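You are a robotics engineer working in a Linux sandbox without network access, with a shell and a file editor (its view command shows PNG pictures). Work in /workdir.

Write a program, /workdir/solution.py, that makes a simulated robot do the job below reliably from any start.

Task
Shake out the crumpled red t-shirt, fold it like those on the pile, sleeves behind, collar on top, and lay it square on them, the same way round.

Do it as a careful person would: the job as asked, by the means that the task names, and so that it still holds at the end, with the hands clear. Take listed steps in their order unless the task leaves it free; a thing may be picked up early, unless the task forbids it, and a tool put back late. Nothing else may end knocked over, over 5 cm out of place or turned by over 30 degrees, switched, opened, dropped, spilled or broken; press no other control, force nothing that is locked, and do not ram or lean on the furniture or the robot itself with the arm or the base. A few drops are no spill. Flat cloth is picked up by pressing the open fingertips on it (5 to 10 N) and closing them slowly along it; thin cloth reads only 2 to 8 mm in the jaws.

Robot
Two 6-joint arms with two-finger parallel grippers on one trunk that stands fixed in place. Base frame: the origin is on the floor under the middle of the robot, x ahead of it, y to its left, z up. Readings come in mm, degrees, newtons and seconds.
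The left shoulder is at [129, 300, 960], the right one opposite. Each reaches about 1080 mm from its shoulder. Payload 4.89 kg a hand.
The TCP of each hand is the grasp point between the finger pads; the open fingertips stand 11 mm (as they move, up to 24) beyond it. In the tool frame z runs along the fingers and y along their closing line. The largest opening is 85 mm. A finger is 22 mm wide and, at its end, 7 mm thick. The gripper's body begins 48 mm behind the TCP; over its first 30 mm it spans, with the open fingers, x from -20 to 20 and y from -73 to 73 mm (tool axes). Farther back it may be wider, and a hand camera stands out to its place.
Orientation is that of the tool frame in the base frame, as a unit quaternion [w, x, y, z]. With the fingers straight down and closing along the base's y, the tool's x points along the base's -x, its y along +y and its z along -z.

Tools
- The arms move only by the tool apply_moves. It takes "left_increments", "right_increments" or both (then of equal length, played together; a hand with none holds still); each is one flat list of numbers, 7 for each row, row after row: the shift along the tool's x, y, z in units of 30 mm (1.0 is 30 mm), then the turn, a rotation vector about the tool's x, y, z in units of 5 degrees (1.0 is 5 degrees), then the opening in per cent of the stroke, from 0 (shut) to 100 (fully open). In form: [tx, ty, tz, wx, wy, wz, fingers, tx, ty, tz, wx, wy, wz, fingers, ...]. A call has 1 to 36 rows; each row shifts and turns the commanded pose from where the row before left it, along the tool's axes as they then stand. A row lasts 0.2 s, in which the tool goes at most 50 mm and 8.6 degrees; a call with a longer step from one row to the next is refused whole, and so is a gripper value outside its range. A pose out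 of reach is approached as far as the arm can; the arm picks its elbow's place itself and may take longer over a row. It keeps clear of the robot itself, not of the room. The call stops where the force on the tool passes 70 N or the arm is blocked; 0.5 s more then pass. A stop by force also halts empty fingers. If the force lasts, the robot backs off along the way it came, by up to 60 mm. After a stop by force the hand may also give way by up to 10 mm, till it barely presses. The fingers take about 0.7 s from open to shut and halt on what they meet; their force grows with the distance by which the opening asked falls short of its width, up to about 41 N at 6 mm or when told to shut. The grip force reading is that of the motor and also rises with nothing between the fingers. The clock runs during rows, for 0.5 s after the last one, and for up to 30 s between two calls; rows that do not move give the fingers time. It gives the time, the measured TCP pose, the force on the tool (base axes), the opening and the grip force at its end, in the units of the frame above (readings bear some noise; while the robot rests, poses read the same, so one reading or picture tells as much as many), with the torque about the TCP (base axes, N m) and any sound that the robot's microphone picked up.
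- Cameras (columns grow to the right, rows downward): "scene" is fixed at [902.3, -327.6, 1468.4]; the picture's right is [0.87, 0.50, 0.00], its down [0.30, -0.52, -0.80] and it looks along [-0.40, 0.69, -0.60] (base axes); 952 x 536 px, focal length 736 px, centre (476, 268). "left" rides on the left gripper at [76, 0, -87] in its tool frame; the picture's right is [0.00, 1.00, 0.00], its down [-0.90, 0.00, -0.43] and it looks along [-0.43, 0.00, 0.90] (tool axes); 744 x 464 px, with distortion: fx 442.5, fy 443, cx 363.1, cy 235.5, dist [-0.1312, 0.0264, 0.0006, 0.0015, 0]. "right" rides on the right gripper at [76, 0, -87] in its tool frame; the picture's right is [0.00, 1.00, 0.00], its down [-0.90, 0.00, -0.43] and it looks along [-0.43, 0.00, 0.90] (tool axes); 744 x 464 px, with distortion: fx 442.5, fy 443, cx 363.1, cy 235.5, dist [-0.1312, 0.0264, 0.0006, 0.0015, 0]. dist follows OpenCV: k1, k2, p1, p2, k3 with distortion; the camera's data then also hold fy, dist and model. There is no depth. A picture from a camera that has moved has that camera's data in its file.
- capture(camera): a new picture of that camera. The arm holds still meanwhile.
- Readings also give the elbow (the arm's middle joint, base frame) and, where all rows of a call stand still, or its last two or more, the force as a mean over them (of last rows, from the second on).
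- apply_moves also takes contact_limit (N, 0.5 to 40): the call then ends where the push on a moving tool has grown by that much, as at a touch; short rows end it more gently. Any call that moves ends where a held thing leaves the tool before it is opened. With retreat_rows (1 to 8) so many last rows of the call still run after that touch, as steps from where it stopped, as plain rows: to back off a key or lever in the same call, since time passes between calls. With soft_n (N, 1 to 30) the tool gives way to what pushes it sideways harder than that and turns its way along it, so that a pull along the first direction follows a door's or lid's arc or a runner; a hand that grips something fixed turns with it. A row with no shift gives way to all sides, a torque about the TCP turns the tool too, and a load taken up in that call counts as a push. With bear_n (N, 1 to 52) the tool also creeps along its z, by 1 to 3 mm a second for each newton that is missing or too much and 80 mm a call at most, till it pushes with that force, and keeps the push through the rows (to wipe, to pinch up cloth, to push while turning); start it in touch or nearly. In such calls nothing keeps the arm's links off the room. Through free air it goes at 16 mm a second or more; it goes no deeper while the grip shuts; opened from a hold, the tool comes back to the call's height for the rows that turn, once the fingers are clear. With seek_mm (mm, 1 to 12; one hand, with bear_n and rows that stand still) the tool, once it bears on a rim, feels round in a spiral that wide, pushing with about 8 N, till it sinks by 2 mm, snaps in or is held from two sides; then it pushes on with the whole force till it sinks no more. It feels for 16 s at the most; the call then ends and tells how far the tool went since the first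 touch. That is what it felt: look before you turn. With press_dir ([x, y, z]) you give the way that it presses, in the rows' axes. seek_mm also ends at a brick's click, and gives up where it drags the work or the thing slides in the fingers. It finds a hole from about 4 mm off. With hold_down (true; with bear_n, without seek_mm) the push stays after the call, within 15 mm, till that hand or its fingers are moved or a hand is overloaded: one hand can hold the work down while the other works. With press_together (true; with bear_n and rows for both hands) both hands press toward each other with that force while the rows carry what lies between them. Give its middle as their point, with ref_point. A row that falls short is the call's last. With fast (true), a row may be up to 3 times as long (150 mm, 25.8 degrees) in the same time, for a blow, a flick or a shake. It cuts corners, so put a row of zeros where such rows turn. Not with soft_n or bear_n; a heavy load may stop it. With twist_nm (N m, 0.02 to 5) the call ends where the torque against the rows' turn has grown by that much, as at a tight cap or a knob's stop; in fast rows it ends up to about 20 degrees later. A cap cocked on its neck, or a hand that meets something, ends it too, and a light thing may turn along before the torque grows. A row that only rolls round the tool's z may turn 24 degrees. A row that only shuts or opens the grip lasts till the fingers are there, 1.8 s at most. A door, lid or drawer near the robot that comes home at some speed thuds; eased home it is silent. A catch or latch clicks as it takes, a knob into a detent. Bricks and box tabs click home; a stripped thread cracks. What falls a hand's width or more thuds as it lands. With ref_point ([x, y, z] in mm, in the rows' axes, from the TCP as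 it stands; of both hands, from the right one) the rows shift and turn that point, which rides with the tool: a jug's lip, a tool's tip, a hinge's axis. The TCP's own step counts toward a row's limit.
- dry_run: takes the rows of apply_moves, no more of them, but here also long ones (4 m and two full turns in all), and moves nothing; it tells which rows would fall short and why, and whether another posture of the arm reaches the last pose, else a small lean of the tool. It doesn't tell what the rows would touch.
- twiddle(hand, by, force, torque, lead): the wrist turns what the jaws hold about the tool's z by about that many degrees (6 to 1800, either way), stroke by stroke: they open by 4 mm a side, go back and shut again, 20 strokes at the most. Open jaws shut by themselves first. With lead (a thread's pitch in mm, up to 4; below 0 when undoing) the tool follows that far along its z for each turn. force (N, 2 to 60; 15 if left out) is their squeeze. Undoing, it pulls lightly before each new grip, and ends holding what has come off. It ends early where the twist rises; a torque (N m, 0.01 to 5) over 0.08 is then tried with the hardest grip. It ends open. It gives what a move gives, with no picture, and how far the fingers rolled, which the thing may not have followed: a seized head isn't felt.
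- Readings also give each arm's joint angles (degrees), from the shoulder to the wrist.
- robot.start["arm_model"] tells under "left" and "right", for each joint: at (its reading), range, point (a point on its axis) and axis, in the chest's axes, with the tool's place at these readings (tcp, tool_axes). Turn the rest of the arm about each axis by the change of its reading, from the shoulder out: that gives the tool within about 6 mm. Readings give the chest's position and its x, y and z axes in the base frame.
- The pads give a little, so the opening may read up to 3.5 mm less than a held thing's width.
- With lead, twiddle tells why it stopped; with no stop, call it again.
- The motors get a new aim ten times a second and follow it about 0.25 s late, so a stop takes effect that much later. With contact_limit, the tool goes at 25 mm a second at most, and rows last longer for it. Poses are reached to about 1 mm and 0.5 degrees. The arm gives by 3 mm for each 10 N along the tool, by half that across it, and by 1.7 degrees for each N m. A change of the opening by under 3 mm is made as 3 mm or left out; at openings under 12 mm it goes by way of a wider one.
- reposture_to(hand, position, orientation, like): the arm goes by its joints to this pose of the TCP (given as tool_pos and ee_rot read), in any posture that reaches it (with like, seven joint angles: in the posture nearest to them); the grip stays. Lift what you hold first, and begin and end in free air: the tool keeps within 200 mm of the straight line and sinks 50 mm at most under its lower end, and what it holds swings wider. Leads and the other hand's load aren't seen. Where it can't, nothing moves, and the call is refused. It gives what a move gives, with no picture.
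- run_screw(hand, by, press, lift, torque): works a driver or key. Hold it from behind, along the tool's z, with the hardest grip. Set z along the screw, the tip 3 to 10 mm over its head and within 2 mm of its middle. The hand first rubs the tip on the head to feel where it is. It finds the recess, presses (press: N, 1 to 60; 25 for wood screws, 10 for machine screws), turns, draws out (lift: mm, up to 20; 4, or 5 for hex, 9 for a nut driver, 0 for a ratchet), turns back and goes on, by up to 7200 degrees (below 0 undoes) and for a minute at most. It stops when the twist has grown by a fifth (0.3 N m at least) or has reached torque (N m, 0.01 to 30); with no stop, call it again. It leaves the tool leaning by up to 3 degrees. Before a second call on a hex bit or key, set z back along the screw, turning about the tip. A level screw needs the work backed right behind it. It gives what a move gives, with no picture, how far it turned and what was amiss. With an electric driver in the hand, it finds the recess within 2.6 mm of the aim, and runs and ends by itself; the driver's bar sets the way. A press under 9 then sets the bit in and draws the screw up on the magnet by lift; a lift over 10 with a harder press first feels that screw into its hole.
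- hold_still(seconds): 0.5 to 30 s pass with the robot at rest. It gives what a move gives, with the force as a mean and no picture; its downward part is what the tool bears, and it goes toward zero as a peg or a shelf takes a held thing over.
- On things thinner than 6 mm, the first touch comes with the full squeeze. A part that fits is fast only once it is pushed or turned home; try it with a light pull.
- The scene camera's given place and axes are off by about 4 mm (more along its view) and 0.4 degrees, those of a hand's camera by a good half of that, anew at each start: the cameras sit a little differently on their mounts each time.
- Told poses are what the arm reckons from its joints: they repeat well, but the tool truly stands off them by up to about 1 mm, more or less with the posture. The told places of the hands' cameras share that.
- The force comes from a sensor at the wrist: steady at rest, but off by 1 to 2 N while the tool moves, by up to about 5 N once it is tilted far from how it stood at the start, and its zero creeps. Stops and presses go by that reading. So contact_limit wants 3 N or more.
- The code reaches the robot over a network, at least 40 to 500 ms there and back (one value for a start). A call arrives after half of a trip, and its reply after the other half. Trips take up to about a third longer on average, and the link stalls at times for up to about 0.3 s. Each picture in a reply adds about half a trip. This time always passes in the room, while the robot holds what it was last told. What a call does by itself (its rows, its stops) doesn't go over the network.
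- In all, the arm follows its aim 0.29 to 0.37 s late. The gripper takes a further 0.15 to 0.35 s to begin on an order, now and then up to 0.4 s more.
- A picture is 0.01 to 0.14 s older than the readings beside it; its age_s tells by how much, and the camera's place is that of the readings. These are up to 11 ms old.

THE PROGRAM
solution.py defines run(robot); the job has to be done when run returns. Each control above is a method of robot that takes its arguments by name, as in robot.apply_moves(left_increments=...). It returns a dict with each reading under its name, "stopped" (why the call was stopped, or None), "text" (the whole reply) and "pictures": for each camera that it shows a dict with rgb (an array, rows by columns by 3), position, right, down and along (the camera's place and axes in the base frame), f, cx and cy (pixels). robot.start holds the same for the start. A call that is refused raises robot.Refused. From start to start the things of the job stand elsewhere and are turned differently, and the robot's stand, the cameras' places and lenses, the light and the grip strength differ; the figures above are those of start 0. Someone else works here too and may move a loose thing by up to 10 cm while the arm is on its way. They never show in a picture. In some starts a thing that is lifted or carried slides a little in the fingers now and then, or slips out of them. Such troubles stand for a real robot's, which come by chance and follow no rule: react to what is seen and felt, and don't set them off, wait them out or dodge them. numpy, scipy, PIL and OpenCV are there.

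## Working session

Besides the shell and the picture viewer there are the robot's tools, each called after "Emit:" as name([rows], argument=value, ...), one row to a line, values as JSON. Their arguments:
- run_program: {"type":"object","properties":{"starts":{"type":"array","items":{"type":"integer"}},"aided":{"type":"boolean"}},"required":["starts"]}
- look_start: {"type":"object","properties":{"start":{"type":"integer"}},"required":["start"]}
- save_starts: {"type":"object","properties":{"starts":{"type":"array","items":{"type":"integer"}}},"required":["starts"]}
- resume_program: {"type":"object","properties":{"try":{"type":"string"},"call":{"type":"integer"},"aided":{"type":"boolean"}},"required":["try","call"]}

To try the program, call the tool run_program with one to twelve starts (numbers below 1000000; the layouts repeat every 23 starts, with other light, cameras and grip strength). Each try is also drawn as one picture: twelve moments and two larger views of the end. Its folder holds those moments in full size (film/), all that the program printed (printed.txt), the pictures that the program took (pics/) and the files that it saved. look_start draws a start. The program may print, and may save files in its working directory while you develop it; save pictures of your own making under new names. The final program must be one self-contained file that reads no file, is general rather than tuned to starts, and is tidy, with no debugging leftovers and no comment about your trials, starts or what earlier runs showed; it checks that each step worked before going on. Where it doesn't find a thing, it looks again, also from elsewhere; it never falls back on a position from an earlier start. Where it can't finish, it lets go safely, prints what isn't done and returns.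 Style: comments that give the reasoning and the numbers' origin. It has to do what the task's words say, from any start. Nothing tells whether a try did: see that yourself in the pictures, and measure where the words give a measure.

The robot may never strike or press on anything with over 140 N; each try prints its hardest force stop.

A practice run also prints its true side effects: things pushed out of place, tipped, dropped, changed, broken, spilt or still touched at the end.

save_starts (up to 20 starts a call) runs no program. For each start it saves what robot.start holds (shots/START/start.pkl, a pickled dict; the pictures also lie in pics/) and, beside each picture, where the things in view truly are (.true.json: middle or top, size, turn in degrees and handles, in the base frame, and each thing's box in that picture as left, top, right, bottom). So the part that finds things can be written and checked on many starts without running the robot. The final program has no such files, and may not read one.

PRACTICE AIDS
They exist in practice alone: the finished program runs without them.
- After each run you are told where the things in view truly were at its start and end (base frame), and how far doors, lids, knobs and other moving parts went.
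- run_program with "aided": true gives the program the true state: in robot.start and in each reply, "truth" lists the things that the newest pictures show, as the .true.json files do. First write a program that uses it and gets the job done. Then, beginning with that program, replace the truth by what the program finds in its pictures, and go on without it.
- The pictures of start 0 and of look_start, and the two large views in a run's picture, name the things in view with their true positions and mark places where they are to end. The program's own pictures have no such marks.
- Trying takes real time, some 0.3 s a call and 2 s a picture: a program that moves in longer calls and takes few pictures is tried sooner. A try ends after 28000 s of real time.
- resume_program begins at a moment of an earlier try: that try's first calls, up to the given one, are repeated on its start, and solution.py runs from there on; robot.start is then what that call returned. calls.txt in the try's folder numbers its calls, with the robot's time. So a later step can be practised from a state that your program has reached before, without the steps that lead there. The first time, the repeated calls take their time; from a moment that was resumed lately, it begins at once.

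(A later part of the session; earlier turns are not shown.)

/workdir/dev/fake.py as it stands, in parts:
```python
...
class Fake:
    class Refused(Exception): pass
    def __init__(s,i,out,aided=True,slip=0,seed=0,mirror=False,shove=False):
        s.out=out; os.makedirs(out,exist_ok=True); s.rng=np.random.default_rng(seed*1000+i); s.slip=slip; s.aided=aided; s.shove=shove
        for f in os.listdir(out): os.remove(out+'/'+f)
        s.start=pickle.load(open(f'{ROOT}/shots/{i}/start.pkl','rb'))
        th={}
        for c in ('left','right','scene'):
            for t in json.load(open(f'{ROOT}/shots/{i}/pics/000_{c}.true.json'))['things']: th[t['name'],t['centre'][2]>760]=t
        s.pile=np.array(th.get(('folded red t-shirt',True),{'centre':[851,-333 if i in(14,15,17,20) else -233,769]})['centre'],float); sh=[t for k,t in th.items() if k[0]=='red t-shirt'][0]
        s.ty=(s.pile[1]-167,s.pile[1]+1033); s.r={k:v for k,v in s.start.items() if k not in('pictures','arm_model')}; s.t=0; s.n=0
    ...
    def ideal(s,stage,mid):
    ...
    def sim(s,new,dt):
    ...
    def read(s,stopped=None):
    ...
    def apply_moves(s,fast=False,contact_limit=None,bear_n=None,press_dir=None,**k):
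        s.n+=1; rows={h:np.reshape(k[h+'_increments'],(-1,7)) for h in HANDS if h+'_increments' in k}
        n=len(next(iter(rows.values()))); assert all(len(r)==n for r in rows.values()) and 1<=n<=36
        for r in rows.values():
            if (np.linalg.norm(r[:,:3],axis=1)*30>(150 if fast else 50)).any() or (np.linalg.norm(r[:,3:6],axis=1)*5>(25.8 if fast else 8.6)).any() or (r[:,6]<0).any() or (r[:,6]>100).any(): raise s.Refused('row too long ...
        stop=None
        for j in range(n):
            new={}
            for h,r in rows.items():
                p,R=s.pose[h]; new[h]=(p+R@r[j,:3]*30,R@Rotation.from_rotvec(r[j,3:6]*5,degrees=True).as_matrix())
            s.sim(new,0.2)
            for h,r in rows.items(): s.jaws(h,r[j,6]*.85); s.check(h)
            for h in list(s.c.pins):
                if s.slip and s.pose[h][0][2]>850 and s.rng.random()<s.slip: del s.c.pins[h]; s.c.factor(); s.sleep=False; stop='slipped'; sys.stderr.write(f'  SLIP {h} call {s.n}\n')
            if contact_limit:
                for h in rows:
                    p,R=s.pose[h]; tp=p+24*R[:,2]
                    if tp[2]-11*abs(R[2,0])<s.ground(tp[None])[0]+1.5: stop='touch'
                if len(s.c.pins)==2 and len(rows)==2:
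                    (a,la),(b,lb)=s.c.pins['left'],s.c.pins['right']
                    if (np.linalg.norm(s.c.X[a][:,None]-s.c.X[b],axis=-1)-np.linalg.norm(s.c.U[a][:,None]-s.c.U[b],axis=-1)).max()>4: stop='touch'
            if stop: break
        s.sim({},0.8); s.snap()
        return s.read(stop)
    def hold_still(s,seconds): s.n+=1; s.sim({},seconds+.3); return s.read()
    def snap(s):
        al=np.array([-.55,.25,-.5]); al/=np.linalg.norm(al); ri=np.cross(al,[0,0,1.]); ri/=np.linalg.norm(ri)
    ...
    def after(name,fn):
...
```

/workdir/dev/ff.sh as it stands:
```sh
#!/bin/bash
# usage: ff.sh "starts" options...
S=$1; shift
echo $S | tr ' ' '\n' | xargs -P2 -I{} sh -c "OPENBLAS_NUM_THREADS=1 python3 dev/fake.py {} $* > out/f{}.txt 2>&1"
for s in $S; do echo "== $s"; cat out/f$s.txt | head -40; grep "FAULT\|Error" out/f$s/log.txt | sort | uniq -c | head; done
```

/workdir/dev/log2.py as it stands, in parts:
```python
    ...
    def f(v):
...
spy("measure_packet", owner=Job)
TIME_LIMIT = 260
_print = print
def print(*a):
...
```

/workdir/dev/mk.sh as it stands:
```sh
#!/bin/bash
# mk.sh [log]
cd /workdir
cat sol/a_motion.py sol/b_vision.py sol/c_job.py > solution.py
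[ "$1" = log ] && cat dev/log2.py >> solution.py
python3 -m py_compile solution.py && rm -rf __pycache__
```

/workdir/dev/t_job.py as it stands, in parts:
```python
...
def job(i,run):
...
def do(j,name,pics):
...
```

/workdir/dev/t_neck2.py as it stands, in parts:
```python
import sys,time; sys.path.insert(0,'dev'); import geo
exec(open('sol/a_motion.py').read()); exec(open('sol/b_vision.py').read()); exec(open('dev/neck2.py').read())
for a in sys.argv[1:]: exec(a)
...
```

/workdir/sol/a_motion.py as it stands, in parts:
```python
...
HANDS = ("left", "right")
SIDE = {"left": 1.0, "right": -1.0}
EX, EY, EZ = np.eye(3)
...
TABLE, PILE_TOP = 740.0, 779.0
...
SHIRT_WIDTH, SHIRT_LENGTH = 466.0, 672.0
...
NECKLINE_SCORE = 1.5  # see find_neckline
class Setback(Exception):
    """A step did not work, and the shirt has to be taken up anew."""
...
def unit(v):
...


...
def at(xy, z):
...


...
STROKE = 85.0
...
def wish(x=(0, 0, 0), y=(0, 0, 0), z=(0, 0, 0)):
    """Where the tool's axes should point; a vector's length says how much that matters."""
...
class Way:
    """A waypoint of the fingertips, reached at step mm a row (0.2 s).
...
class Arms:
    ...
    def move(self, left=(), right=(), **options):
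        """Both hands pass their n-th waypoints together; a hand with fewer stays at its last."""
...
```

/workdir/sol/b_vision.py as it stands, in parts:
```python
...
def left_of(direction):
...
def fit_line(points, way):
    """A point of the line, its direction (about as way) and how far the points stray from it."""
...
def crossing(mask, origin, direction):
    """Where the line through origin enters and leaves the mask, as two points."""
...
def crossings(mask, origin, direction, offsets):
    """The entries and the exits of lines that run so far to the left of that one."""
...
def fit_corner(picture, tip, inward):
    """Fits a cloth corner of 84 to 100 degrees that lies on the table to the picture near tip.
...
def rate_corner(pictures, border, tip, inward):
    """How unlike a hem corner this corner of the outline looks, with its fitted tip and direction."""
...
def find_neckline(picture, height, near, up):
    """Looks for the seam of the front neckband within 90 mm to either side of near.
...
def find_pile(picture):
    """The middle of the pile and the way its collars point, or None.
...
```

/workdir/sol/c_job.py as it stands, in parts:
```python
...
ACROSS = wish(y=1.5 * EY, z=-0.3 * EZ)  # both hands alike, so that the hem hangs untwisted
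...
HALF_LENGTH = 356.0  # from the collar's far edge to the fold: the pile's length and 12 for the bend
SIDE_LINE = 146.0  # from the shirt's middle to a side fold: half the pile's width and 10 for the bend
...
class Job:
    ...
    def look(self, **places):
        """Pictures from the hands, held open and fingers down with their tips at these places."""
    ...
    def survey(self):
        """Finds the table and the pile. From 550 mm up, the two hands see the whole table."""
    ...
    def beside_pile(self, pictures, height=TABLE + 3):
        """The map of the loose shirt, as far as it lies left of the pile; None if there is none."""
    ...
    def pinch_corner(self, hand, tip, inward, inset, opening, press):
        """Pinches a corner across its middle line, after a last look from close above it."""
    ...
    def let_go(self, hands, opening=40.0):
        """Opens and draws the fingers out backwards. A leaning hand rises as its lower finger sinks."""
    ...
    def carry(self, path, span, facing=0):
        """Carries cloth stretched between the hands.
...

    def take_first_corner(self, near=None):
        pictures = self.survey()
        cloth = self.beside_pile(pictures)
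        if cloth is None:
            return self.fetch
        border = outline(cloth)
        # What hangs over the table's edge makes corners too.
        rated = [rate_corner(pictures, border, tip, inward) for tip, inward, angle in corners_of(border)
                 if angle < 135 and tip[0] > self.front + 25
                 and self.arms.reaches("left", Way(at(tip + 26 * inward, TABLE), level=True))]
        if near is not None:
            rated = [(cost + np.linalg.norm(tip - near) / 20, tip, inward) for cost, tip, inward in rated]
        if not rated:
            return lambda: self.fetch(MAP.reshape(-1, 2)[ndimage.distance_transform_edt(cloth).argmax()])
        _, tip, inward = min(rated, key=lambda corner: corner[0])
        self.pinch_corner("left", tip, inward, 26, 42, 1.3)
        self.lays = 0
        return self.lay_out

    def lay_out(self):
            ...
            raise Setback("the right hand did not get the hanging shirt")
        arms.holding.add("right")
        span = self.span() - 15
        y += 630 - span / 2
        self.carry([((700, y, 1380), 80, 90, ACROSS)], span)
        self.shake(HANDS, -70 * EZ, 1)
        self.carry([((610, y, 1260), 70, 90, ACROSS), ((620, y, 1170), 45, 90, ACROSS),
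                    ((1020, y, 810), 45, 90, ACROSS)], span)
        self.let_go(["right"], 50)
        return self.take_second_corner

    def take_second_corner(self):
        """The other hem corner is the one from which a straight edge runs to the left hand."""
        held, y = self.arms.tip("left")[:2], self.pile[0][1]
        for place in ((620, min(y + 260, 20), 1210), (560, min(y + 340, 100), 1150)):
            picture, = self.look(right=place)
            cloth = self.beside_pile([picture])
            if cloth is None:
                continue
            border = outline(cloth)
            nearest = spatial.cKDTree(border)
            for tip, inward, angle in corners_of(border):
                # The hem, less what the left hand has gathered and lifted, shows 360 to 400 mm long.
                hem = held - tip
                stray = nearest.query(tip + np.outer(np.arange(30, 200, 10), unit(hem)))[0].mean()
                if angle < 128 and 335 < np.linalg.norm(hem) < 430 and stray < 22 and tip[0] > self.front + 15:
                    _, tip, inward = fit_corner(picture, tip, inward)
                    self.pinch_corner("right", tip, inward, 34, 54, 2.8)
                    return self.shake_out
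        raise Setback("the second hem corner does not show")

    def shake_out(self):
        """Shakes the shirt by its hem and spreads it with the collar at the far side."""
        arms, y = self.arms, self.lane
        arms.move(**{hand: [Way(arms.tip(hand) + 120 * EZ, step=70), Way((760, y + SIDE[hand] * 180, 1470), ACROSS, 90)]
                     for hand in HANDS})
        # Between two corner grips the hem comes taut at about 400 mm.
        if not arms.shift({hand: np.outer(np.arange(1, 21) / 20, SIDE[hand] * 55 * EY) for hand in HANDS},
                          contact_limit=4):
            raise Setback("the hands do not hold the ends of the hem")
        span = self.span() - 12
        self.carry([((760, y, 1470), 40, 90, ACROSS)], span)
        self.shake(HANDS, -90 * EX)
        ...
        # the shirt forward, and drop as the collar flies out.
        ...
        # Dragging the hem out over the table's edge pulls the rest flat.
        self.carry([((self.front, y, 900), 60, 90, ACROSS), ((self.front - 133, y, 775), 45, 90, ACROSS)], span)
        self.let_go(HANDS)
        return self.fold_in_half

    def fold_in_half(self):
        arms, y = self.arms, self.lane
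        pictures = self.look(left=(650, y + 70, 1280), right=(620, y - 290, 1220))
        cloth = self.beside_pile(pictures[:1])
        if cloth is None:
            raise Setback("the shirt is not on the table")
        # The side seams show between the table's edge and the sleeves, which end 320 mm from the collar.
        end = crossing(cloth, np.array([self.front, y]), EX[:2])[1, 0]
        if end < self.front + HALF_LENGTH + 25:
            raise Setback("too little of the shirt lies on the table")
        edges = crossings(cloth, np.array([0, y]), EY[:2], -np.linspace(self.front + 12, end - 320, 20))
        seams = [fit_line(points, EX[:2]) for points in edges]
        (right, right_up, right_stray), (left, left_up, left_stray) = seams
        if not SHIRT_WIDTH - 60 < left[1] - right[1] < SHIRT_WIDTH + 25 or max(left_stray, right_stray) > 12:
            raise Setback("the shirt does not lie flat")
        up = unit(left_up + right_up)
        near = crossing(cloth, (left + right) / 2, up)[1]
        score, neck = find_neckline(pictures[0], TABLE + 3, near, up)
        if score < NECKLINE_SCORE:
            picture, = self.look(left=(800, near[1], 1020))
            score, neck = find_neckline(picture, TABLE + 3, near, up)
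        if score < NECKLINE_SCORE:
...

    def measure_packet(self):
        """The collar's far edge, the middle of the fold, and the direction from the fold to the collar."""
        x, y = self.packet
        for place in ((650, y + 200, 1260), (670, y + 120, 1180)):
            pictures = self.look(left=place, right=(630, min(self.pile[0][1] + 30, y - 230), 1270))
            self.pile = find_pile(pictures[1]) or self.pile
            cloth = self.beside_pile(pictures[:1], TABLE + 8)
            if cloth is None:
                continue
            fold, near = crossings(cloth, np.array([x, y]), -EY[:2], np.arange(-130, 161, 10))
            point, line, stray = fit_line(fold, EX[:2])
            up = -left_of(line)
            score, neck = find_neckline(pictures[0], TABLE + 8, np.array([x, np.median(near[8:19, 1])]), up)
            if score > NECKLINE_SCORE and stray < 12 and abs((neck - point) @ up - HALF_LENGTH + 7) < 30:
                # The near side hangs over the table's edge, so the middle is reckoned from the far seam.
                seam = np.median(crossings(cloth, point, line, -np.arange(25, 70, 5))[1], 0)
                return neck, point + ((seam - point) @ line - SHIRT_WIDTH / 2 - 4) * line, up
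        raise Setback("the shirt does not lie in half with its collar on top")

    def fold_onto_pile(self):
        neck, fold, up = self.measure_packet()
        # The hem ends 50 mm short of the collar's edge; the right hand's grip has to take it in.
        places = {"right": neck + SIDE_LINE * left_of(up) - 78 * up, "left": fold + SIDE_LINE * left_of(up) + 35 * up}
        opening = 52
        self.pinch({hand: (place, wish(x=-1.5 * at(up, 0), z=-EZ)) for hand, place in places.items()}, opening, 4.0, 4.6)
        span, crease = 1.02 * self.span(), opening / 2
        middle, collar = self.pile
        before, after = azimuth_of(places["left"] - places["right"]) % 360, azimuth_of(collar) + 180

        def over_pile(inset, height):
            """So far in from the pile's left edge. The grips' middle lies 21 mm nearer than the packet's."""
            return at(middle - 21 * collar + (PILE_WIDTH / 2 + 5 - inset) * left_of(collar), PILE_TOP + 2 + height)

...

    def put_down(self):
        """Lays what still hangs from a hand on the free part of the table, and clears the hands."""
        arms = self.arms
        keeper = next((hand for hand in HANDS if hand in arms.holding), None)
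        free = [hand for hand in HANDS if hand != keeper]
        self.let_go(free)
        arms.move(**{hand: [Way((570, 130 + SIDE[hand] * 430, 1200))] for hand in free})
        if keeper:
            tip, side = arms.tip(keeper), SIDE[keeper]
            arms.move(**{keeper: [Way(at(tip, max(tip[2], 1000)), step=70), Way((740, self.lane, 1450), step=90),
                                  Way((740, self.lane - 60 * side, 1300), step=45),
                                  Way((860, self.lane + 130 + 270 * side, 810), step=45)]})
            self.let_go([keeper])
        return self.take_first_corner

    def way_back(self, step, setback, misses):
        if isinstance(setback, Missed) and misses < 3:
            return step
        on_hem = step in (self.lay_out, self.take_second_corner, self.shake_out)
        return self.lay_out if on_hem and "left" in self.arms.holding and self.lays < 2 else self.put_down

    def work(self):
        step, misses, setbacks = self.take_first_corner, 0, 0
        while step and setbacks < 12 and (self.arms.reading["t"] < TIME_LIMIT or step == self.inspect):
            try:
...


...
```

View /workdir/out/a.png

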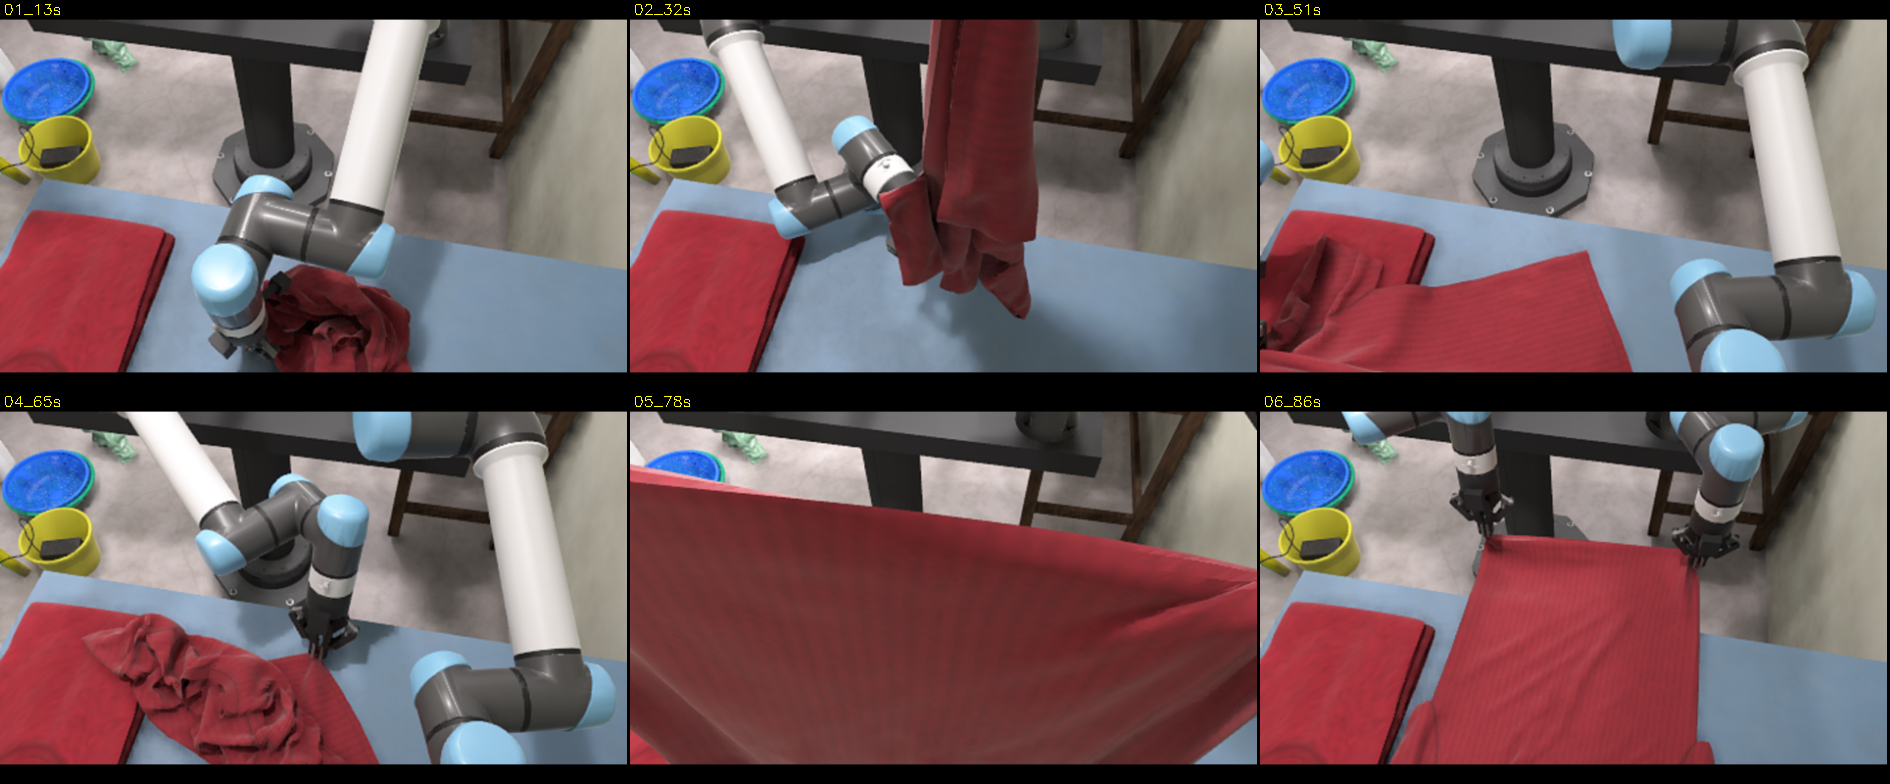

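```bash
cd /workdir && python3 - <<'E'
def sub(path, old, new):
    s=open(path).read(); assert s.count(old)==1, (path, old, s.count(old)); open(path,'w').write(s.replace(old,new))
A,B,C='sol/a_motion.py','sol/b_vision.py','sol/c_job.py'
sub(C,'''        self.let_go(["right"], 50)
        return self.take_second_corner
''','''        # The right hand may hold a thick bunch. It opens wide and rises, so that nothing is dragged along.
        self.let_go(["right"], STROKE)
        arms.move(right=[Way(at(arms.tip("right") - 40 * EX, 1060), wish(z=-2 * EZ), 70)])
        return self.take_second_corner
''')
sub(C,'''                if angle < 128 and 335 < np.linalg.norm(hem) < 430 and stray < 22 and tip[0] > self.front + 15:
                    _, tip, inward = fit_corner(picture, tip, inward)
                    self.pinch_corner("right", tip, inward, 34, 54, 2.8)
                    return self.shake_out
''','''                if angle < 135 and 335 < np.linalg.norm(hem) < 440 and stray < 22 and tip[0] > self.front - 5:
                    # Hem corners cost under 8; a collar's tip or a fold as far from the hand over 25.
                    cost, tip, inward = rate_corner([picture], border, tip, inward)
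                    if cost < 20:
                        self.pinch_corner("right", tip, inward, 34, 54, 2.8)
                        return self.shake_out
''')
sub(C,'''        self.carry([((self.front, y, 900), 60, 90, ACROSS), ((self.front - 133, y, 775), 45, 90, ACROSS)], span)
        self.let_go(HANDS)
        return self.fold_in_half

    def fold_in_half(self):
        arms, y = self.arms, self.lane
        pictures = self.look(left=(650, y + 70, 1280), right=(620, y - 290, 1220))
        cloth = self.beside_pile(pictures[:1])
        if cloth is None:
            raise Setback("the shirt is not on the table")
        # The side seams show between the table's edge and the sleeves, which end 320 mm from the collar.
        end = crossing(cloth, np.array([self.front, y]), EX[:2])[1, 0]
        if end < self.front + HALF_LENGTH + 25:
            raise Setback("too little of the shirt lies on the table")
        edges''','''        self.carry([((self.front, y, 900), 60, 90, ACROSS), ((self.front - 133, y, 775), 45, 90, ACROSS)], span)
        # One hand holds on until the other has seen that the shirt cannot slide off the table.
        self.let_go(["left"])
        self.see_spread_shirt()
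        self.let_go(["right"])
        return self.fold_in_half

    def see_spread_shirt(self, **other):
        """The left hand's picture of the spread shirt, its map and the x of its far end."""
        picture = self.look(left=(650, self.lane + 70, 1280), **other)[0]
        cloth = self.beside_pile([picture])
        end = 0 if cloth is None else crossing(cloth, np.array([self.front, self.lane]), EX[:2])[1, 0]
        if end < self.front + HALF_LENGTH:
            raise Setback("too little of the shirt lies on the table")
        return picture, cloth, end

    def fold_in_half(self):
        y = self.lane
        picture, cloth, end = self.see_spread_shirt(right=(620, y - 290, 1220))
        # The side seams show between the table's edge and the sleeves, which end 320 mm from the collar.
        edges''')
sub(C,'find_neckline(pictures[0], TABLE + 3, near, up)','find_neckline(picture, TABLE + 3, near, up)')
s=open(C).read()
i=s.index('    def measure_packet'); j=s.index('        opening = 52\n')
s=s[:i]+'''    def measure_packet(self):
        """The ends of the halved shirt's middle line: on the collar's far edge and on the fold."""
        x, y = self.packet
        for place in ((650, y + 200, 1260), (670, y + 120, 1180)):
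            pictures = self.look(left=place, right=(630, min(self.pile[0][1] + 30, y - 230), 1270))
            self.pile = find_pile(pictures[1]) or self.pile
            cloth = self.beside_pile(pictures[:1], TABLE + 8)
            if cloth is None:
                continue
            fold = crossings(cloth, self.packet, -EY[:2], np.arange(self.front + 15 - x, 171, 10))[0]
            point, line, stray = fit_line(fold, EX[:2])
            up = -left_of(line)
            near = np.median(crossings(cloth, self.packet, up, np.arange(-50, 51, 10))[1], 0)
            score, neck = find_neckline(pictures[0], TABLE + 8, near, up)
            if score > NECKLINE_SCORE and stray < 12 and abs((neck - point) @ up - HALF_LENGTH + 7) < 30:
                # The near side hangs over the table's edge, so the middle is reckoned from the far seam.
                seam = np.median(crossings(cloth, point, line, -np.arange(25, 70, 5))[1], 0)
                middle = point + ((seam - point) @ line - 1.03 * SHIRT_WIDTH / 2) * line
                # The collar lies a little aside from that. For square corners the line has to run
                # nearly square to the fold, and for a centred collar nearly through the neck.
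                aside = (middle - neck) @ line * line
                return neck + 0.25 * aside, middle - 0.5 * aside
        raise Setback("the shirt does not lie in half with its collar on top")

    def fold_onto_pile(self):
        neck, fold = self.measure_packet()
        up = unit(neck - fold)
        # The hem ends 50 mm short of the collar's edge; the right hand's grip has to take it in.
        places = {"right": neck + SIDE_LINE * left_of(up) - 78 * up, "left": fold + SIDE_LINE * left_of(up) + 35 * up}
'''+s[j:]
open(C,'w').write(s)

sub(C,'''    def take_first_corner(self, near=None):
''','''    def take_first_corner(self, near=None, but=None):
        """Takes the corner most like a hem corner; preferably one near near, and none that lies at but."""
''')
sub(C,'''        if not rated:
            return lambda''','''        if but is not None:
            rated = [(cost + 20 * (np.linalg.norm(tip - but) < 90), tip, inward) for cost, tip, inward in rated]
        if not rated:
            return lambda''')
i=open(C).read().index('    def put_down'); s=open(C).read(); j=s.index('    def work(self)')
s=s[:i]+'''    def put_down(self):
        """Lays what still hangs from a hand on the free part of the table, and clears the hands."""
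        arms = self.arms
        keeper = next((hand for hand in HANDS if hand in arms.holding), None)
        free = [hand for hand in HANDS if hand != keeper]
        self.let_go(free)
        arms.move(**{hand: [Way((570, 130 + SIDE[hand] * 430, 1200))] for hand in free})
        if not keeper:
            return self.take_first_corner
        tip, side, x = arms.tip(keeper), SIDE[keeper], self.front + 180
        end = np.array([860, self.lane + 130 + 270 * side])
        arms.move(**{keeper: [Way(at(tip, max(tip[2], 1000)), step=70), Way((x, self.lane - 60, 1450), step=90),
                              Way((x, self.lane - 60 * side, 1300), step=45), Way(at(end, 810), step=45)]})
        self.let_go([keeper])
        # The end that was held lies drawn out like a corner, whatever it is.
        return lambda: self.take_first_corner(but=end)

    def way_back(self, step, setback, misses):
        if isinstance(setback, Missed) and misses < 3:
            return step
        on_hem = step in (self.lay_out, self.take_second_corner, self.shake_out)
        return self.lay_out if on_hem and "left" in self.arms.holding and self.lays < 2 else self.put_down

'''+s[j:]
open(C,'w').write(s)
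E
cat > dev/t_job2.py <<'E'
exec(open('dev/t_job.py').read().split("D={0:")[0])
for i,run,B,held,flat,half,end,y in [(2,'016_start25','025_right',390,46,63,81,-75),(7,'016_start30','024_right',496,44,64,81,25),(10,'016_start33','025_right',398,45,62,79,-75),(14,'016_start37','023_right',296,44,62,83,-85),(20,'016_start43','023_right',299,43,60,77,-85),(5,'016_start28','026_right',350,47,0,0,0)]:
    print(run); j=job(i,run); j.q=['002_left','003_right']; j.survey()
    j.arms.aim['left']=(np.array([1020,held,810.]),j.arms.aim['left'][1])
    two=lambda n:[f'{n:03d}_left',f'{n+1:03d}_right']
    do(j,'take_second_corner',[B]); do(j,'fold_in_half',two(flat))
    if half:
        j.packet=np.array([765,y+45.]); do(j,'fold_onto_pile',two(half)); do(j,'inspect',two(end)); print('   ',j.undone)
E
python3 dev/t_job2.py | grep -v "^      \| stop $"
```

```text
016_start25
   corner right [698. 148.] -10
   pinch {'right': array([726., -33.]), 'left': array([693., 374.])}
   pinch {'right': array([908.,  29.]), 'left': array([912., 257.])}
   inspect -> None
    None
016_start30
   corner right [650. 303.] -21
   pinch {'right': array([736.,  64.]), 'left': array([701., 483.])}
   pinch {'right': array([901., 121.]), 'left': array([909., 355.])}
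   inspect -> None
    None
016_start33
   corner right [720. 107.] -3
   pinch {'right': array([726., -35.]), 'left': array([716., 369.])}
   pinch {'right': array([900.,  25.]), 'left': array([907., 262.])}
   inspect -> None
    None
016_start37
   corner right [747.  22.] -14
   pinch {'right': array([703., -80.]), 'left': array([715., 335.])}
   pinch {'right': array([892.,  11.]), 'left': array([909., 243.])}
   inspect -> None
    None
016_start43
   corner right [758.  23.] -7
   pinch {'right': array([706., -79.]), 'left': array([687., 326.])}
   pinch {'right': array([897.,  16.]), 'left': array([904., 255.])}
   inspect -> None
    None
016_start28
   corner right [694. 115.] -7
   pinch {'right': array([748., -78.]), 'left': array([750., 327.])}
```

```bash
cd /workdir && sed -i 's/lies 21 mm nearer/lies 25 mm nearer/; s/middle - 21 \* collar/middle - 25 * collar/' sol/c_job.py && sed -n '200,$p' dev/fake.py | cut -c1-220
```

```text
            q,R=s.pose[h]; b=M['arm_state'](h,q+24*R[:,2],R[None])[2][0]; r=M['BALL_RADII']
            L=list(zip(b[:-2],r[:-2]*.9)) if h!=skip else []
            o=s.op[h]/2+5
            L+=[(q+R@[0,sg*(o+max(0,-z-15)*.5),z],9) for sg in(-1,1) for z in np.arange(-45,16 if o<40 else 6,5)]
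            for c,rad in L:
                d=(c-p['position'])@p['along']; u=geo.project(p,c)
                if d>20 and (abs(u)<4000).all(): items.append((np.linalg.norm(c-p['position']),1,(tuple(int(v) for v in u),int(rad*p['f']/d)),(60,60,60) if h=='left' else (90,90,90)))
        for d,kind,g,col in sorted(items,key=lambda i:-i[0]):
            if kind: cv2.circle(im,g[0],g[1],col,-1)
            else: cv2.fillConvexPoly(im,g,col,cv2.LINE_8,4)
    def capture(s,camera):
        s.n+=1; s.sim({},.45); p=dict(s.cam[camera])
        if camera in HANDS:
            q,R=s.pose[camera]; o,A=s.rel[camera]; p['position']=q+R@o; p['right'],p['down'],p['along']=(R@A).T
        d=s.rays[camera]@np.array([p['right'],p['down'],p['along']],np.float32); t=(740-p['position'][2])/np.minimum(d[...,2],-1e-6)
        x=p['position'][0]+t*d[...,0]; y=p['position'][1]+t*d[...,1]
        im=np.full(d.shape[:2]+(3,),(170,172,160),np.uint8); im[(x>590)&(x<1290)&(y>s.ty[0])&(y<s.ty[1])]=(110,150,185)
        s.draw(im,p,True,camera); p['rgb']=im; geo.save(f'{s.out}/{s.n:03d}_{camera}.png',im)
        json.dump({k:(v.tolist() if hasattr(v,'tolist') else v) for k,v in p.items() if k!='rgb'},open(f'{s.out}/{s.n:03d}_{camera}.json','w'))
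        r=dict(stopped=None,text='',pictures={camera:p})
        if s.aided: r['truth']=s.truth()
        return r
def patch(G,f,idealise=True):
    J=G['Job']
    def neckline(picture,height,near,up):
        if height==G['PILE_TOP']: return 2.5,near
        c=f.c; n=c.X[f.corner[4]]; T=c.T[np.hypot(*(c.U[c.T].mean(1)-HALF[-1]).T)<85]
        nz=np.cross(c.X[T[:,1]]-c.X[T[:,0]],c.X[T[:,2]]-c.X[T[:,0]])[:,2].sum()
        if height>G['PILE_TOP']: return 2.5,near
        l=G['local'](n[:2],near,up)
        return (2.5,n[:2]) if (nz<0 or height>G['TABLE']+5) and abs(l[0])<45 and abs(l[1])<90 else (1.0,near)
    G['find_neckline']=neckline
    def after(name,fn):
        old=getattr(J,name)
        def wrapped(self,*a):
            r=old(self,*a); fn(self,r); return r
        setattr(J,name,wrapped)
    if idealise:
        after('lay_out',lambda j,r:f.ideal(1,0))
        after('shake_out',lambda j,r:f.ideal(6,j.lane))
        after('fold_in_half',lambda j,r:f.ideal(5,(j.packet+[0,0],np.array([0,-1.]))) if r==j.fold_onto_pile else 0)
if __name__=='__main__':
    opts=dict(a.split('=') for a in sys.argv[1:] if '=' in a); opts={k:eval(v) for k,v in opts.items()}
    src=open(ROOT+'/solution.py').read(); idealise=opts.pop('ideal',True); limit=opts.pop('limit',200)
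    for i in [a for a in sys.argv[1:] if '=' not in a]:
        t=time.time(); out=f'{ROOT}/out/f{i}'; f=Fake(int(i),out,aided=False,**opts); os.chdir(out); G={}; exec(compile(src,'solution.py','exec'),G); patch(G,f,idealise); G['TIME_LIMIT']=limit; G['run'](f)
        X=f.c.X; print(f'start {i}: t={f.t:.0f} real={time.time()-t:.0f} x {np.percentile(X[:,0]-f.pile[0],[0,100]).round()} y {np.percentile(X[:,1]-f.pile[1],[0,100]).round()} neck {(X[f.corner[4]]-f.pile).round()}',flu
```

```bash
cd /workdir && python3 - <<'E'
p='dev/fake.py'; s=open(p).read()
s=s.replace("mirror=False,shove=False):","mirror=False,shove=False,brk=0):\n        s.brk=brk")
s=s.replace("""        stop=None
        for j in range(n):
""","""        stop=None; cut=s.rng.integers(0,n+n//2+1) if s.brk and s.rng.random()<s.brk else None
        for j in range(n if cut is None else min(n,cut)):
""")
s=s.replace("""        s.sim({},0.8); s.snap()
""","""        s.sim({},0.8); s.snap()
        if cut is not None: sys.stderr.write(f'  BREAK call {s.n} {cut}/{n}\\n'); raise s.Refused('broken off')
""")
s=s.replace("""        after('shake_out',lambda j,r:f.ideal(6,j.lane))
""","""        old=J.see_spread_shirt
        def see(self,**k): f.ideal(6,self.lane); return old(self,**k)
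        J.see_spread_shirt=see
""")
open(p,'w').write(s)
E
dev/mk.sh log && time dev/ff.sh "20 7" && dev/ff.sh "5 1" brk=0.2 && grep -h "lay_out\|shake_out" out/f7/log.txt | cut -c1-140
```

```text
== 20
Not done: the folded shirt lies 73 mm off the pile.
start 20: t=123 real=42 x [-171.  170.] y [-132.  231.] neck [166.  18.  12.]
      2      plan (left FAULT 0.1)
== 7
Not done: the folded shirt lies 28 mm off the pile.
start 7: t=120 real=40 x [-177.  166.] y [-143.  167.] neck [162.  29.  12.]
== 5
  BREAK call 8 1/4
  BREAK call 11 9/16
  BREAK call 13 1/8
  BREAK call 24 7/5
  BREAK call 30 2/4
  BREAK call 37 14/14
  BREAK call 40 1/20
  BREAK call 47 11/14
  BREAK call 61 2/4
  BREAK call 63 4/3
  BREAK call 80 4/18
  BREAK call 85 13/12
The shirt lies folded on the pile.
start 5: t=145 real=50 x [-176.  168.] y [-137.  150.] neck [159.  34.  12.]
== 1
  BREAK call 6 4/3
  BREAK call 13 9/6
  BREAK call 21 13/22
  BREAK call 35 0/1
  BREAK call 39 4/6
  BREAK call 44 4/5
  BREAK call 49 3/5
  BREAK call 60 6/6
  BREAK call 65 11/13
  BREAK call 67 4/3
  BREAK call 69 0/1
  BREAK call 74 8/6
  BREAK call 87 0/2
  BREAK call 92 4/6
  BREAK call 105 3/3
  BREAK call 107 1/1
  BREAK call 112 12/14
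  BREAK call 114 1/3
  BREAK call 118 0/1
  WARN call 129 left reach [ 650.  231. 1360.] j=[-5. 37.  0. -0. -0. -3.] slack=-19 gap=194
  BREAK call 130 4/4
broken off
Not done: the shirt is not folded.
start 1: t=207 real=68 x [-263.  196.] y [ 37. 751.] neck [186. 394. -27.]
[9 t=13.5 r=3 n=16] lay_out L [740,303,1612] 4 [0,0,0] R [513,46,1000] 85.0 [0,0,0] 
[10 t=15.1 r=4 n=4] lay_out/shake L [740,303,1612] 4 [0,0,0] R [513,46,1000] 85.0 [0,0,0] 
[11 t=17.1 r=5 n=6] lay_out L [740,303,1612] 4 [0,0,0] R [761,300,940] 85.0 [0,0,0] 
[12 t=18.3 r=5 n=2] lay_out L [740,303,1612] 4 [0,0,0] R [761,300,940] 2.5 [0,0,0] 
[13 t=21.5 r=7 n=12] lay_out/carry L [688,488,1401] 4 [0,0,0] R [688,-154,1401] 2.5 [0,0,0] 
[14 t=23.1 r=7 n=4] lay_out/shake L [688,488,1401] 4 [0,0,0] R [688,-154,1401] 2.5 [0,0,0] 
[15 t=28.3 r=10 n=22] lay_out/carry L [1012,489,833] 4 [0,0,0] R [1008,-156,831] 2.5 [0,0,0] 
[16 t=30.1 r=11 n=5] lay_out/let_go L [1012,489,833] 4 [0,0,0] R [978,-156,903] 85.0 [0,0,0] 
[17 t=31.7 r=12 n=4] lay_out L [1012,489,833] 4 [0,0,0] R [942,-158,1083] 85.0 [0,0,0] 
[25 t=43.9 r=14 n=14] shake_out L [744,439,1488] 4 [0,0,0] R [738,77,1478] 4 [0,0,0] 
[26 t=44.9 r=15 n=20] shake_out L [744,442,1488] 4 [0,0,0] R [738,74,1478] 4 [0,0,0] touch
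[27 t=45.9 r=15 n=1] shake_out/carry L [745,436,1488] 4 [0,0,0] R [738,80,1478] 4 [0,0,0] 
[28 t=48.3 r=16 n=8] shake_out/shake L [745,436,1488] 4 [0,0,0] R [738,80,1478] 4 [0,0,0] 
[29 t=49.9 r=17 n=4] shake_out/carry L [894,436,1449] 4 [0,0,0] R [894,70,1437] 4 [0,0,0] 
[30 t=53.5 r=18 n=14] shake_out L [824,436,1229] 4 [0,0,0] R [824,70,1217] 4 [0,0,0] 
[31 t=57.1 r=20 n=14] shake_out/carry L [459,436,799] 4 [0,0,0] R [455,82,799] 4 [0,0,0] 
[32 t=58.9 r=21 n=5] shake_out/let_go L [459,436,879] 40.0 [0,0,0] R [455,82,799] 4 [0,0,0] 
[33 t=60.5 r=21 n=4] shake_out/see_spread_shirt/look L [650,329,1304] 85.0 [0,0,0] R [455,82,799] 4 [0,0,0] 
[35 t=62.7 r=21 n=5] shake_out/let_go L [650,329,1304] 85.0 [0,0,0] R [445,81,878] 40.0 [0,0,0] 
real	0m42.172s
user	1m20.469s
sys	0m0.627s
```

```bash
cd /workdir && grep -n "PRINT" -B2 out/f1/log.txt | cut -c1-150; cat out/f1.txt | grep -v BREAK
```

```text
80-[57 t=103.4 r=33 n=0] fold_in_half/carry L [978,100,967] 4 [0,0,0] R [546,88,972] 4 [0,0,0] 
81-[58 t=105.6 r=35 n=0] fold_in_half/carry L [979,146,926] 4 [0,0,0] R [546,136,929] 4 [0,0,0] 
82:PRINT broken off
--
189-[111 t=206.1 r=68 n=0] put_down L [570,560,1224] 40.0 [0,0,0] R [566,-298,1224] 40.0 [0,0,0] 
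190-[112 t=207.1 r=68 n=1] put_down L [570,560,1224] 40.0 [0,0,0] R [566,-298,1224] 40.0 [0,0,0] 
191:PRINT Not done: the shirt is not folded.
  WARN call 129 left reach [ 650.  231. 1360.] j=[-5. 37.  0. -0. -0. -3.] slack=-19 gap=194
broken off
Not done: the shirt is not folded.
start 1: t=207 real=68 x [-263.  196.] y [ 37. 751.] neck [186. 394. -27.]
```

```bash
cd /workdir && sed -i 's/^TIME_LIMIT = 260/TIME_LIMIT = 230/' dev/log2.py && dev/mk.sh log && cp -r sol sol_017
```

```text
(no output)
```

Emit:
run_program(starts=[27,29,32,34,35,51])

```text
start 27: the program ran to its end; ended at 168 s after 65 calls; force stops 0; side effects: none; picture: runs/017_start27/film.png
truly, at the start (base frame, mm): red t-shirt middle [819.0, 208.0, 774.0], its own corners (two of the hem, then the upper outer ends) [[930.0, 111.0, 742.0], [939.0, 281.0, 742.0], [831.0, 189.0, 777.0], [763.0, 101.0, 789.0]], the middle of its top edge [829.0, 263.0, 802.0], 15% lying open
truly, at the end (base frame, mm): red t-shirt middle [830.0, -286.0, 794.0], its own corners (two of the hem, then the upper outer ends) [[961.0, -242.0, 781.0], [952.0, -315.0, 783.0], [900.0, -249.0, 780.0], [893.0, -319.0, 793.0]], the middle of its top edge [1020.0, -281.0, 781.0], 29% lying open
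The shirt lies folded on the pile.

start 29: the program ran to its end; ended at 190 s after 69 calls; force stops 0; side effects: none; picture: runs/017_start29/film.png
truly, at the start (base frame, mm): red t-shirt middle [822.0, 235.0, 774.0], its own corners (two of the hem, then the upper outer ends) [[929.0, 133.0, 742.0], [945.0, 302.0, 742.0], [833.0, 216.0, 777.0], [762.0, 131.0, 790.0]], the middle of its top edge [834.0, 289.0, 802.0], 15% lying open
truly, at the end (base frame, mm): red t-shirt middle [827.0, -284.0, 792.0], its own corners (two of the hem, then the upper outer ends) [[966.0, -237.0, 780.0], [954.0, -340.0, 781.0], [881.0, -243.0, 780.0], [890.0, -285.0, 792.0]], the middle of its top edge [1015.0, -284.0, 781.0], 31% lying open
The shirt lies folded on the pile.

start 32: the program ran to its end; ended at 171 s after 70 calls; force stops 0; side effects: none; picture: runs/017_start32/film.png
truly, at the start (base frame, mm): red t-shirt middle [832.0, 321.0, 774.0], its own corners (two of the hem, then the upper outer ends) [[939.0, 219.0, 742.0], [955.0, 388.0, 742.0], [843.0, 302.0, 777.0], [772.0, 217.0, 790.0]], the middle of its top edge [844.0, 375.0, 802.0], 15% lying open
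truly, at the end (base frame, mm): red t-shirt middle [812.0, -239.0, 795.0], its own corners (two of the hem, then the upper outer ends) [[915.0, -218.0, 795.0], [891.0, -267.0, 798.0], [882.0, -198.0, 780.0], [885.0, -254.0, 788.0]], the middle of its top edge [1021.0, -232.0, 781.0], 31% lying open
The shirt lies folded on the pile.

start 34: the program ran to its end; ended at 165 s after 69 calls; force stops 0; side effects: none; picture: runs/017_start34/film.png
truly, at the start (base frame, mm): red t-shirt middle [757.0, 326.0, 774.0], its own corners (two of the hem, then the upper outer ends) [[805.0, 185.0, 742.0], [897.0, 328.0, 742.0], [758.0, 303.0, 777.0], [655.0, 261.0, 789.0]], the middle of its top edge [793.0, 368.0, 802.0], 16% lying open; folded red t-shirt middle [851.0, -183.0, 769.0], turned -89.0 degrees; folded red t-shirt middle [857.0, -178.0, 749.0], turned -91.0 degrees
truly, at the end (base frame, mm): red t-shirt middle [831.0, -180.0, 792.0], its own corners (two of the hem, then the upper outer ends) [[967.0, -128.0, 781.0], [975.0, -234.0, 781.0], [899.0, -131.0, 780.0], [885.0, -215.0, 787.0]], the middle of its top edge [1016.0, -177.0, 781.0], 29% lying open
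The shirt lies folded on the pile.

start 35: the program ran to its end; ended at 185 s after 74 calls; force stops 0; side effects: none; picture: runs/017_start35/film.png
truly, at the start (base frame, mm): red t-shirt middle [828.0, 308.0, 774.0], its own corners (two of the hem, then the upper outer ends) [[962.0, 244.0, 742.0], [925.0, 410.0, 742.0], [845.0, 293.0, 777.0], [803.0, 190.0, 790.0]], the middle of its top edge [823.0, 363.0, 802.0], 15% lying open; folded red t-shirt middle [851.0, -233.0, 769.0], turned -89.0 degrees; folded red t-shirt middle [857.0, -228.0, 749.0], turned -91.0 degrees
truly, at the end (base frame, mm): red t-shirt middle [830.0, -227.0, 792.0], its own corners (two of the hem, then the upper outer ends) [[973.0, -187.0, 781.0], [958.0, -260.0, 788.0], [896.0, -182.0, 780.0], [865.0, -255.0, 785.0]], the middle of its top edge [1019.0, -214.0, 781.0], 30% lying open
The shirt lies folded on the pile.

start 51: the program ran to its end; ended at 197 s after 74 calls; force stops 0; side effects: none; picture: runs/017_start51/film.png
truly, at the start (base frame, mm): red t-shirt middle [799.0, 234.0, 774.0], its own corners (two of the hem, then the upper outer ends) [[873.0, 106.0, 742.0], [936.0, 264.0, 742.0], [804.0, 212.0, 777.0], [712.0, 151.0, 790.0]], the middle of its top edge [826.0, 282.0, 802.0], 15% lying open
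truly, at the end (base frame, mm): red t-shirt middle [880.0, -293.0, 791.0], its own corners (two of the hem, then the upper outer ends) [[1038.0, -159.0, 781.0], [985.0, -296.0, 784.0], [974.0, -265.0, 780.0], [906.0, -317.0, 796.0]], the middle of its top edge [1060.0, -266.0, 781.0], 31% lying open
The shirt lies folded on the pile.
```

```bash
cd /workdir; cat > dev/fin.sh <<'E'
#!/bin/bash
# fin.sh batch start:pileY[:dx] ...  -> out/a.png (finals) out/b.png (packets) out/c.png (flats)
B=$1; shift; F=""; P=""; L=""
for a in "$@"; do IFS=: read s y dx <<< "$a"; dx=${dx:-0}; d=runs/${B}_start$s/pics
  F="$F $(ls $d/*_right.png | tail -1):$((610+dx)):$((1080+dx)):$((y-200)):$((y+200)):797"
  py=$((y+158)); [ $py -lt -85 ] && py=-85
  P="$P $(ls $d/*_left.png | tail -2 | head -1):500:1100:$((py-75)):$((py+475)):748"
  ly=$((y+400)); [ $ly -lt 130 ] && ly=130
  L="$L $(ls $d/*_left.png | tail -3 | head -1):520:1200:$((ly-370)):$((ly+390)):743"
done
python3 dev/o.py out/a.png 0.8 3 $F; python3 dev/o.py out/b.png 1.1 3 $P; python3 dev/o.py out/c.png 1.5 3 $L
E
chmod +x dev/fin.sh; dev/fin.sh 017 27:-283 29:-283 32:-233 34:-183 35:-233 51:-283:50; for s in 27 29 32 34 35 51; do echo $s $(grep -c . runs/017_start$s/log.txt) $(grep "find_pile" runs/017_start$s/log.txt | head -1) $(grep -o "^\[[0-9]* t=[0-9.]* r=[0-9]*" runs/017_start$s/log.txt | tail -1); grep "PRINT\|FAULT\|hold_still\| n=0" runs/017_start$s/log.txt | cut -c1-150; done
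```

```text
27 95 find_pile ([844,-282] [100,-1]) [63 t=167.3 r=1821
PRINT The shirt lies folded on the pile.
29 99 find_pile ([842,-283] [100,-0]) [67 t=189.1 r=1983
PRINT The shirt lies folded on the pile.
32 100 find_pile ([841,-233] [100,-0]) [68 t=170.5 r=1913
PRINT The shirt lies folded on the pile.
34 99 find_pile ([843,-181] [100,-0]) [67 t=164.9 r=1850
PRINT The shirt lies folded on the pile.
35 107 find_pile ([845,-229] [100,-1]) [72 t=184.4 r=1933
PRINT The shirt lies folded on the pile.
51 107 find_pile ([892,-283] [100,-0]) [72 t=195.8 r=2018
PRINT The shirt lies folded on the pile.
```

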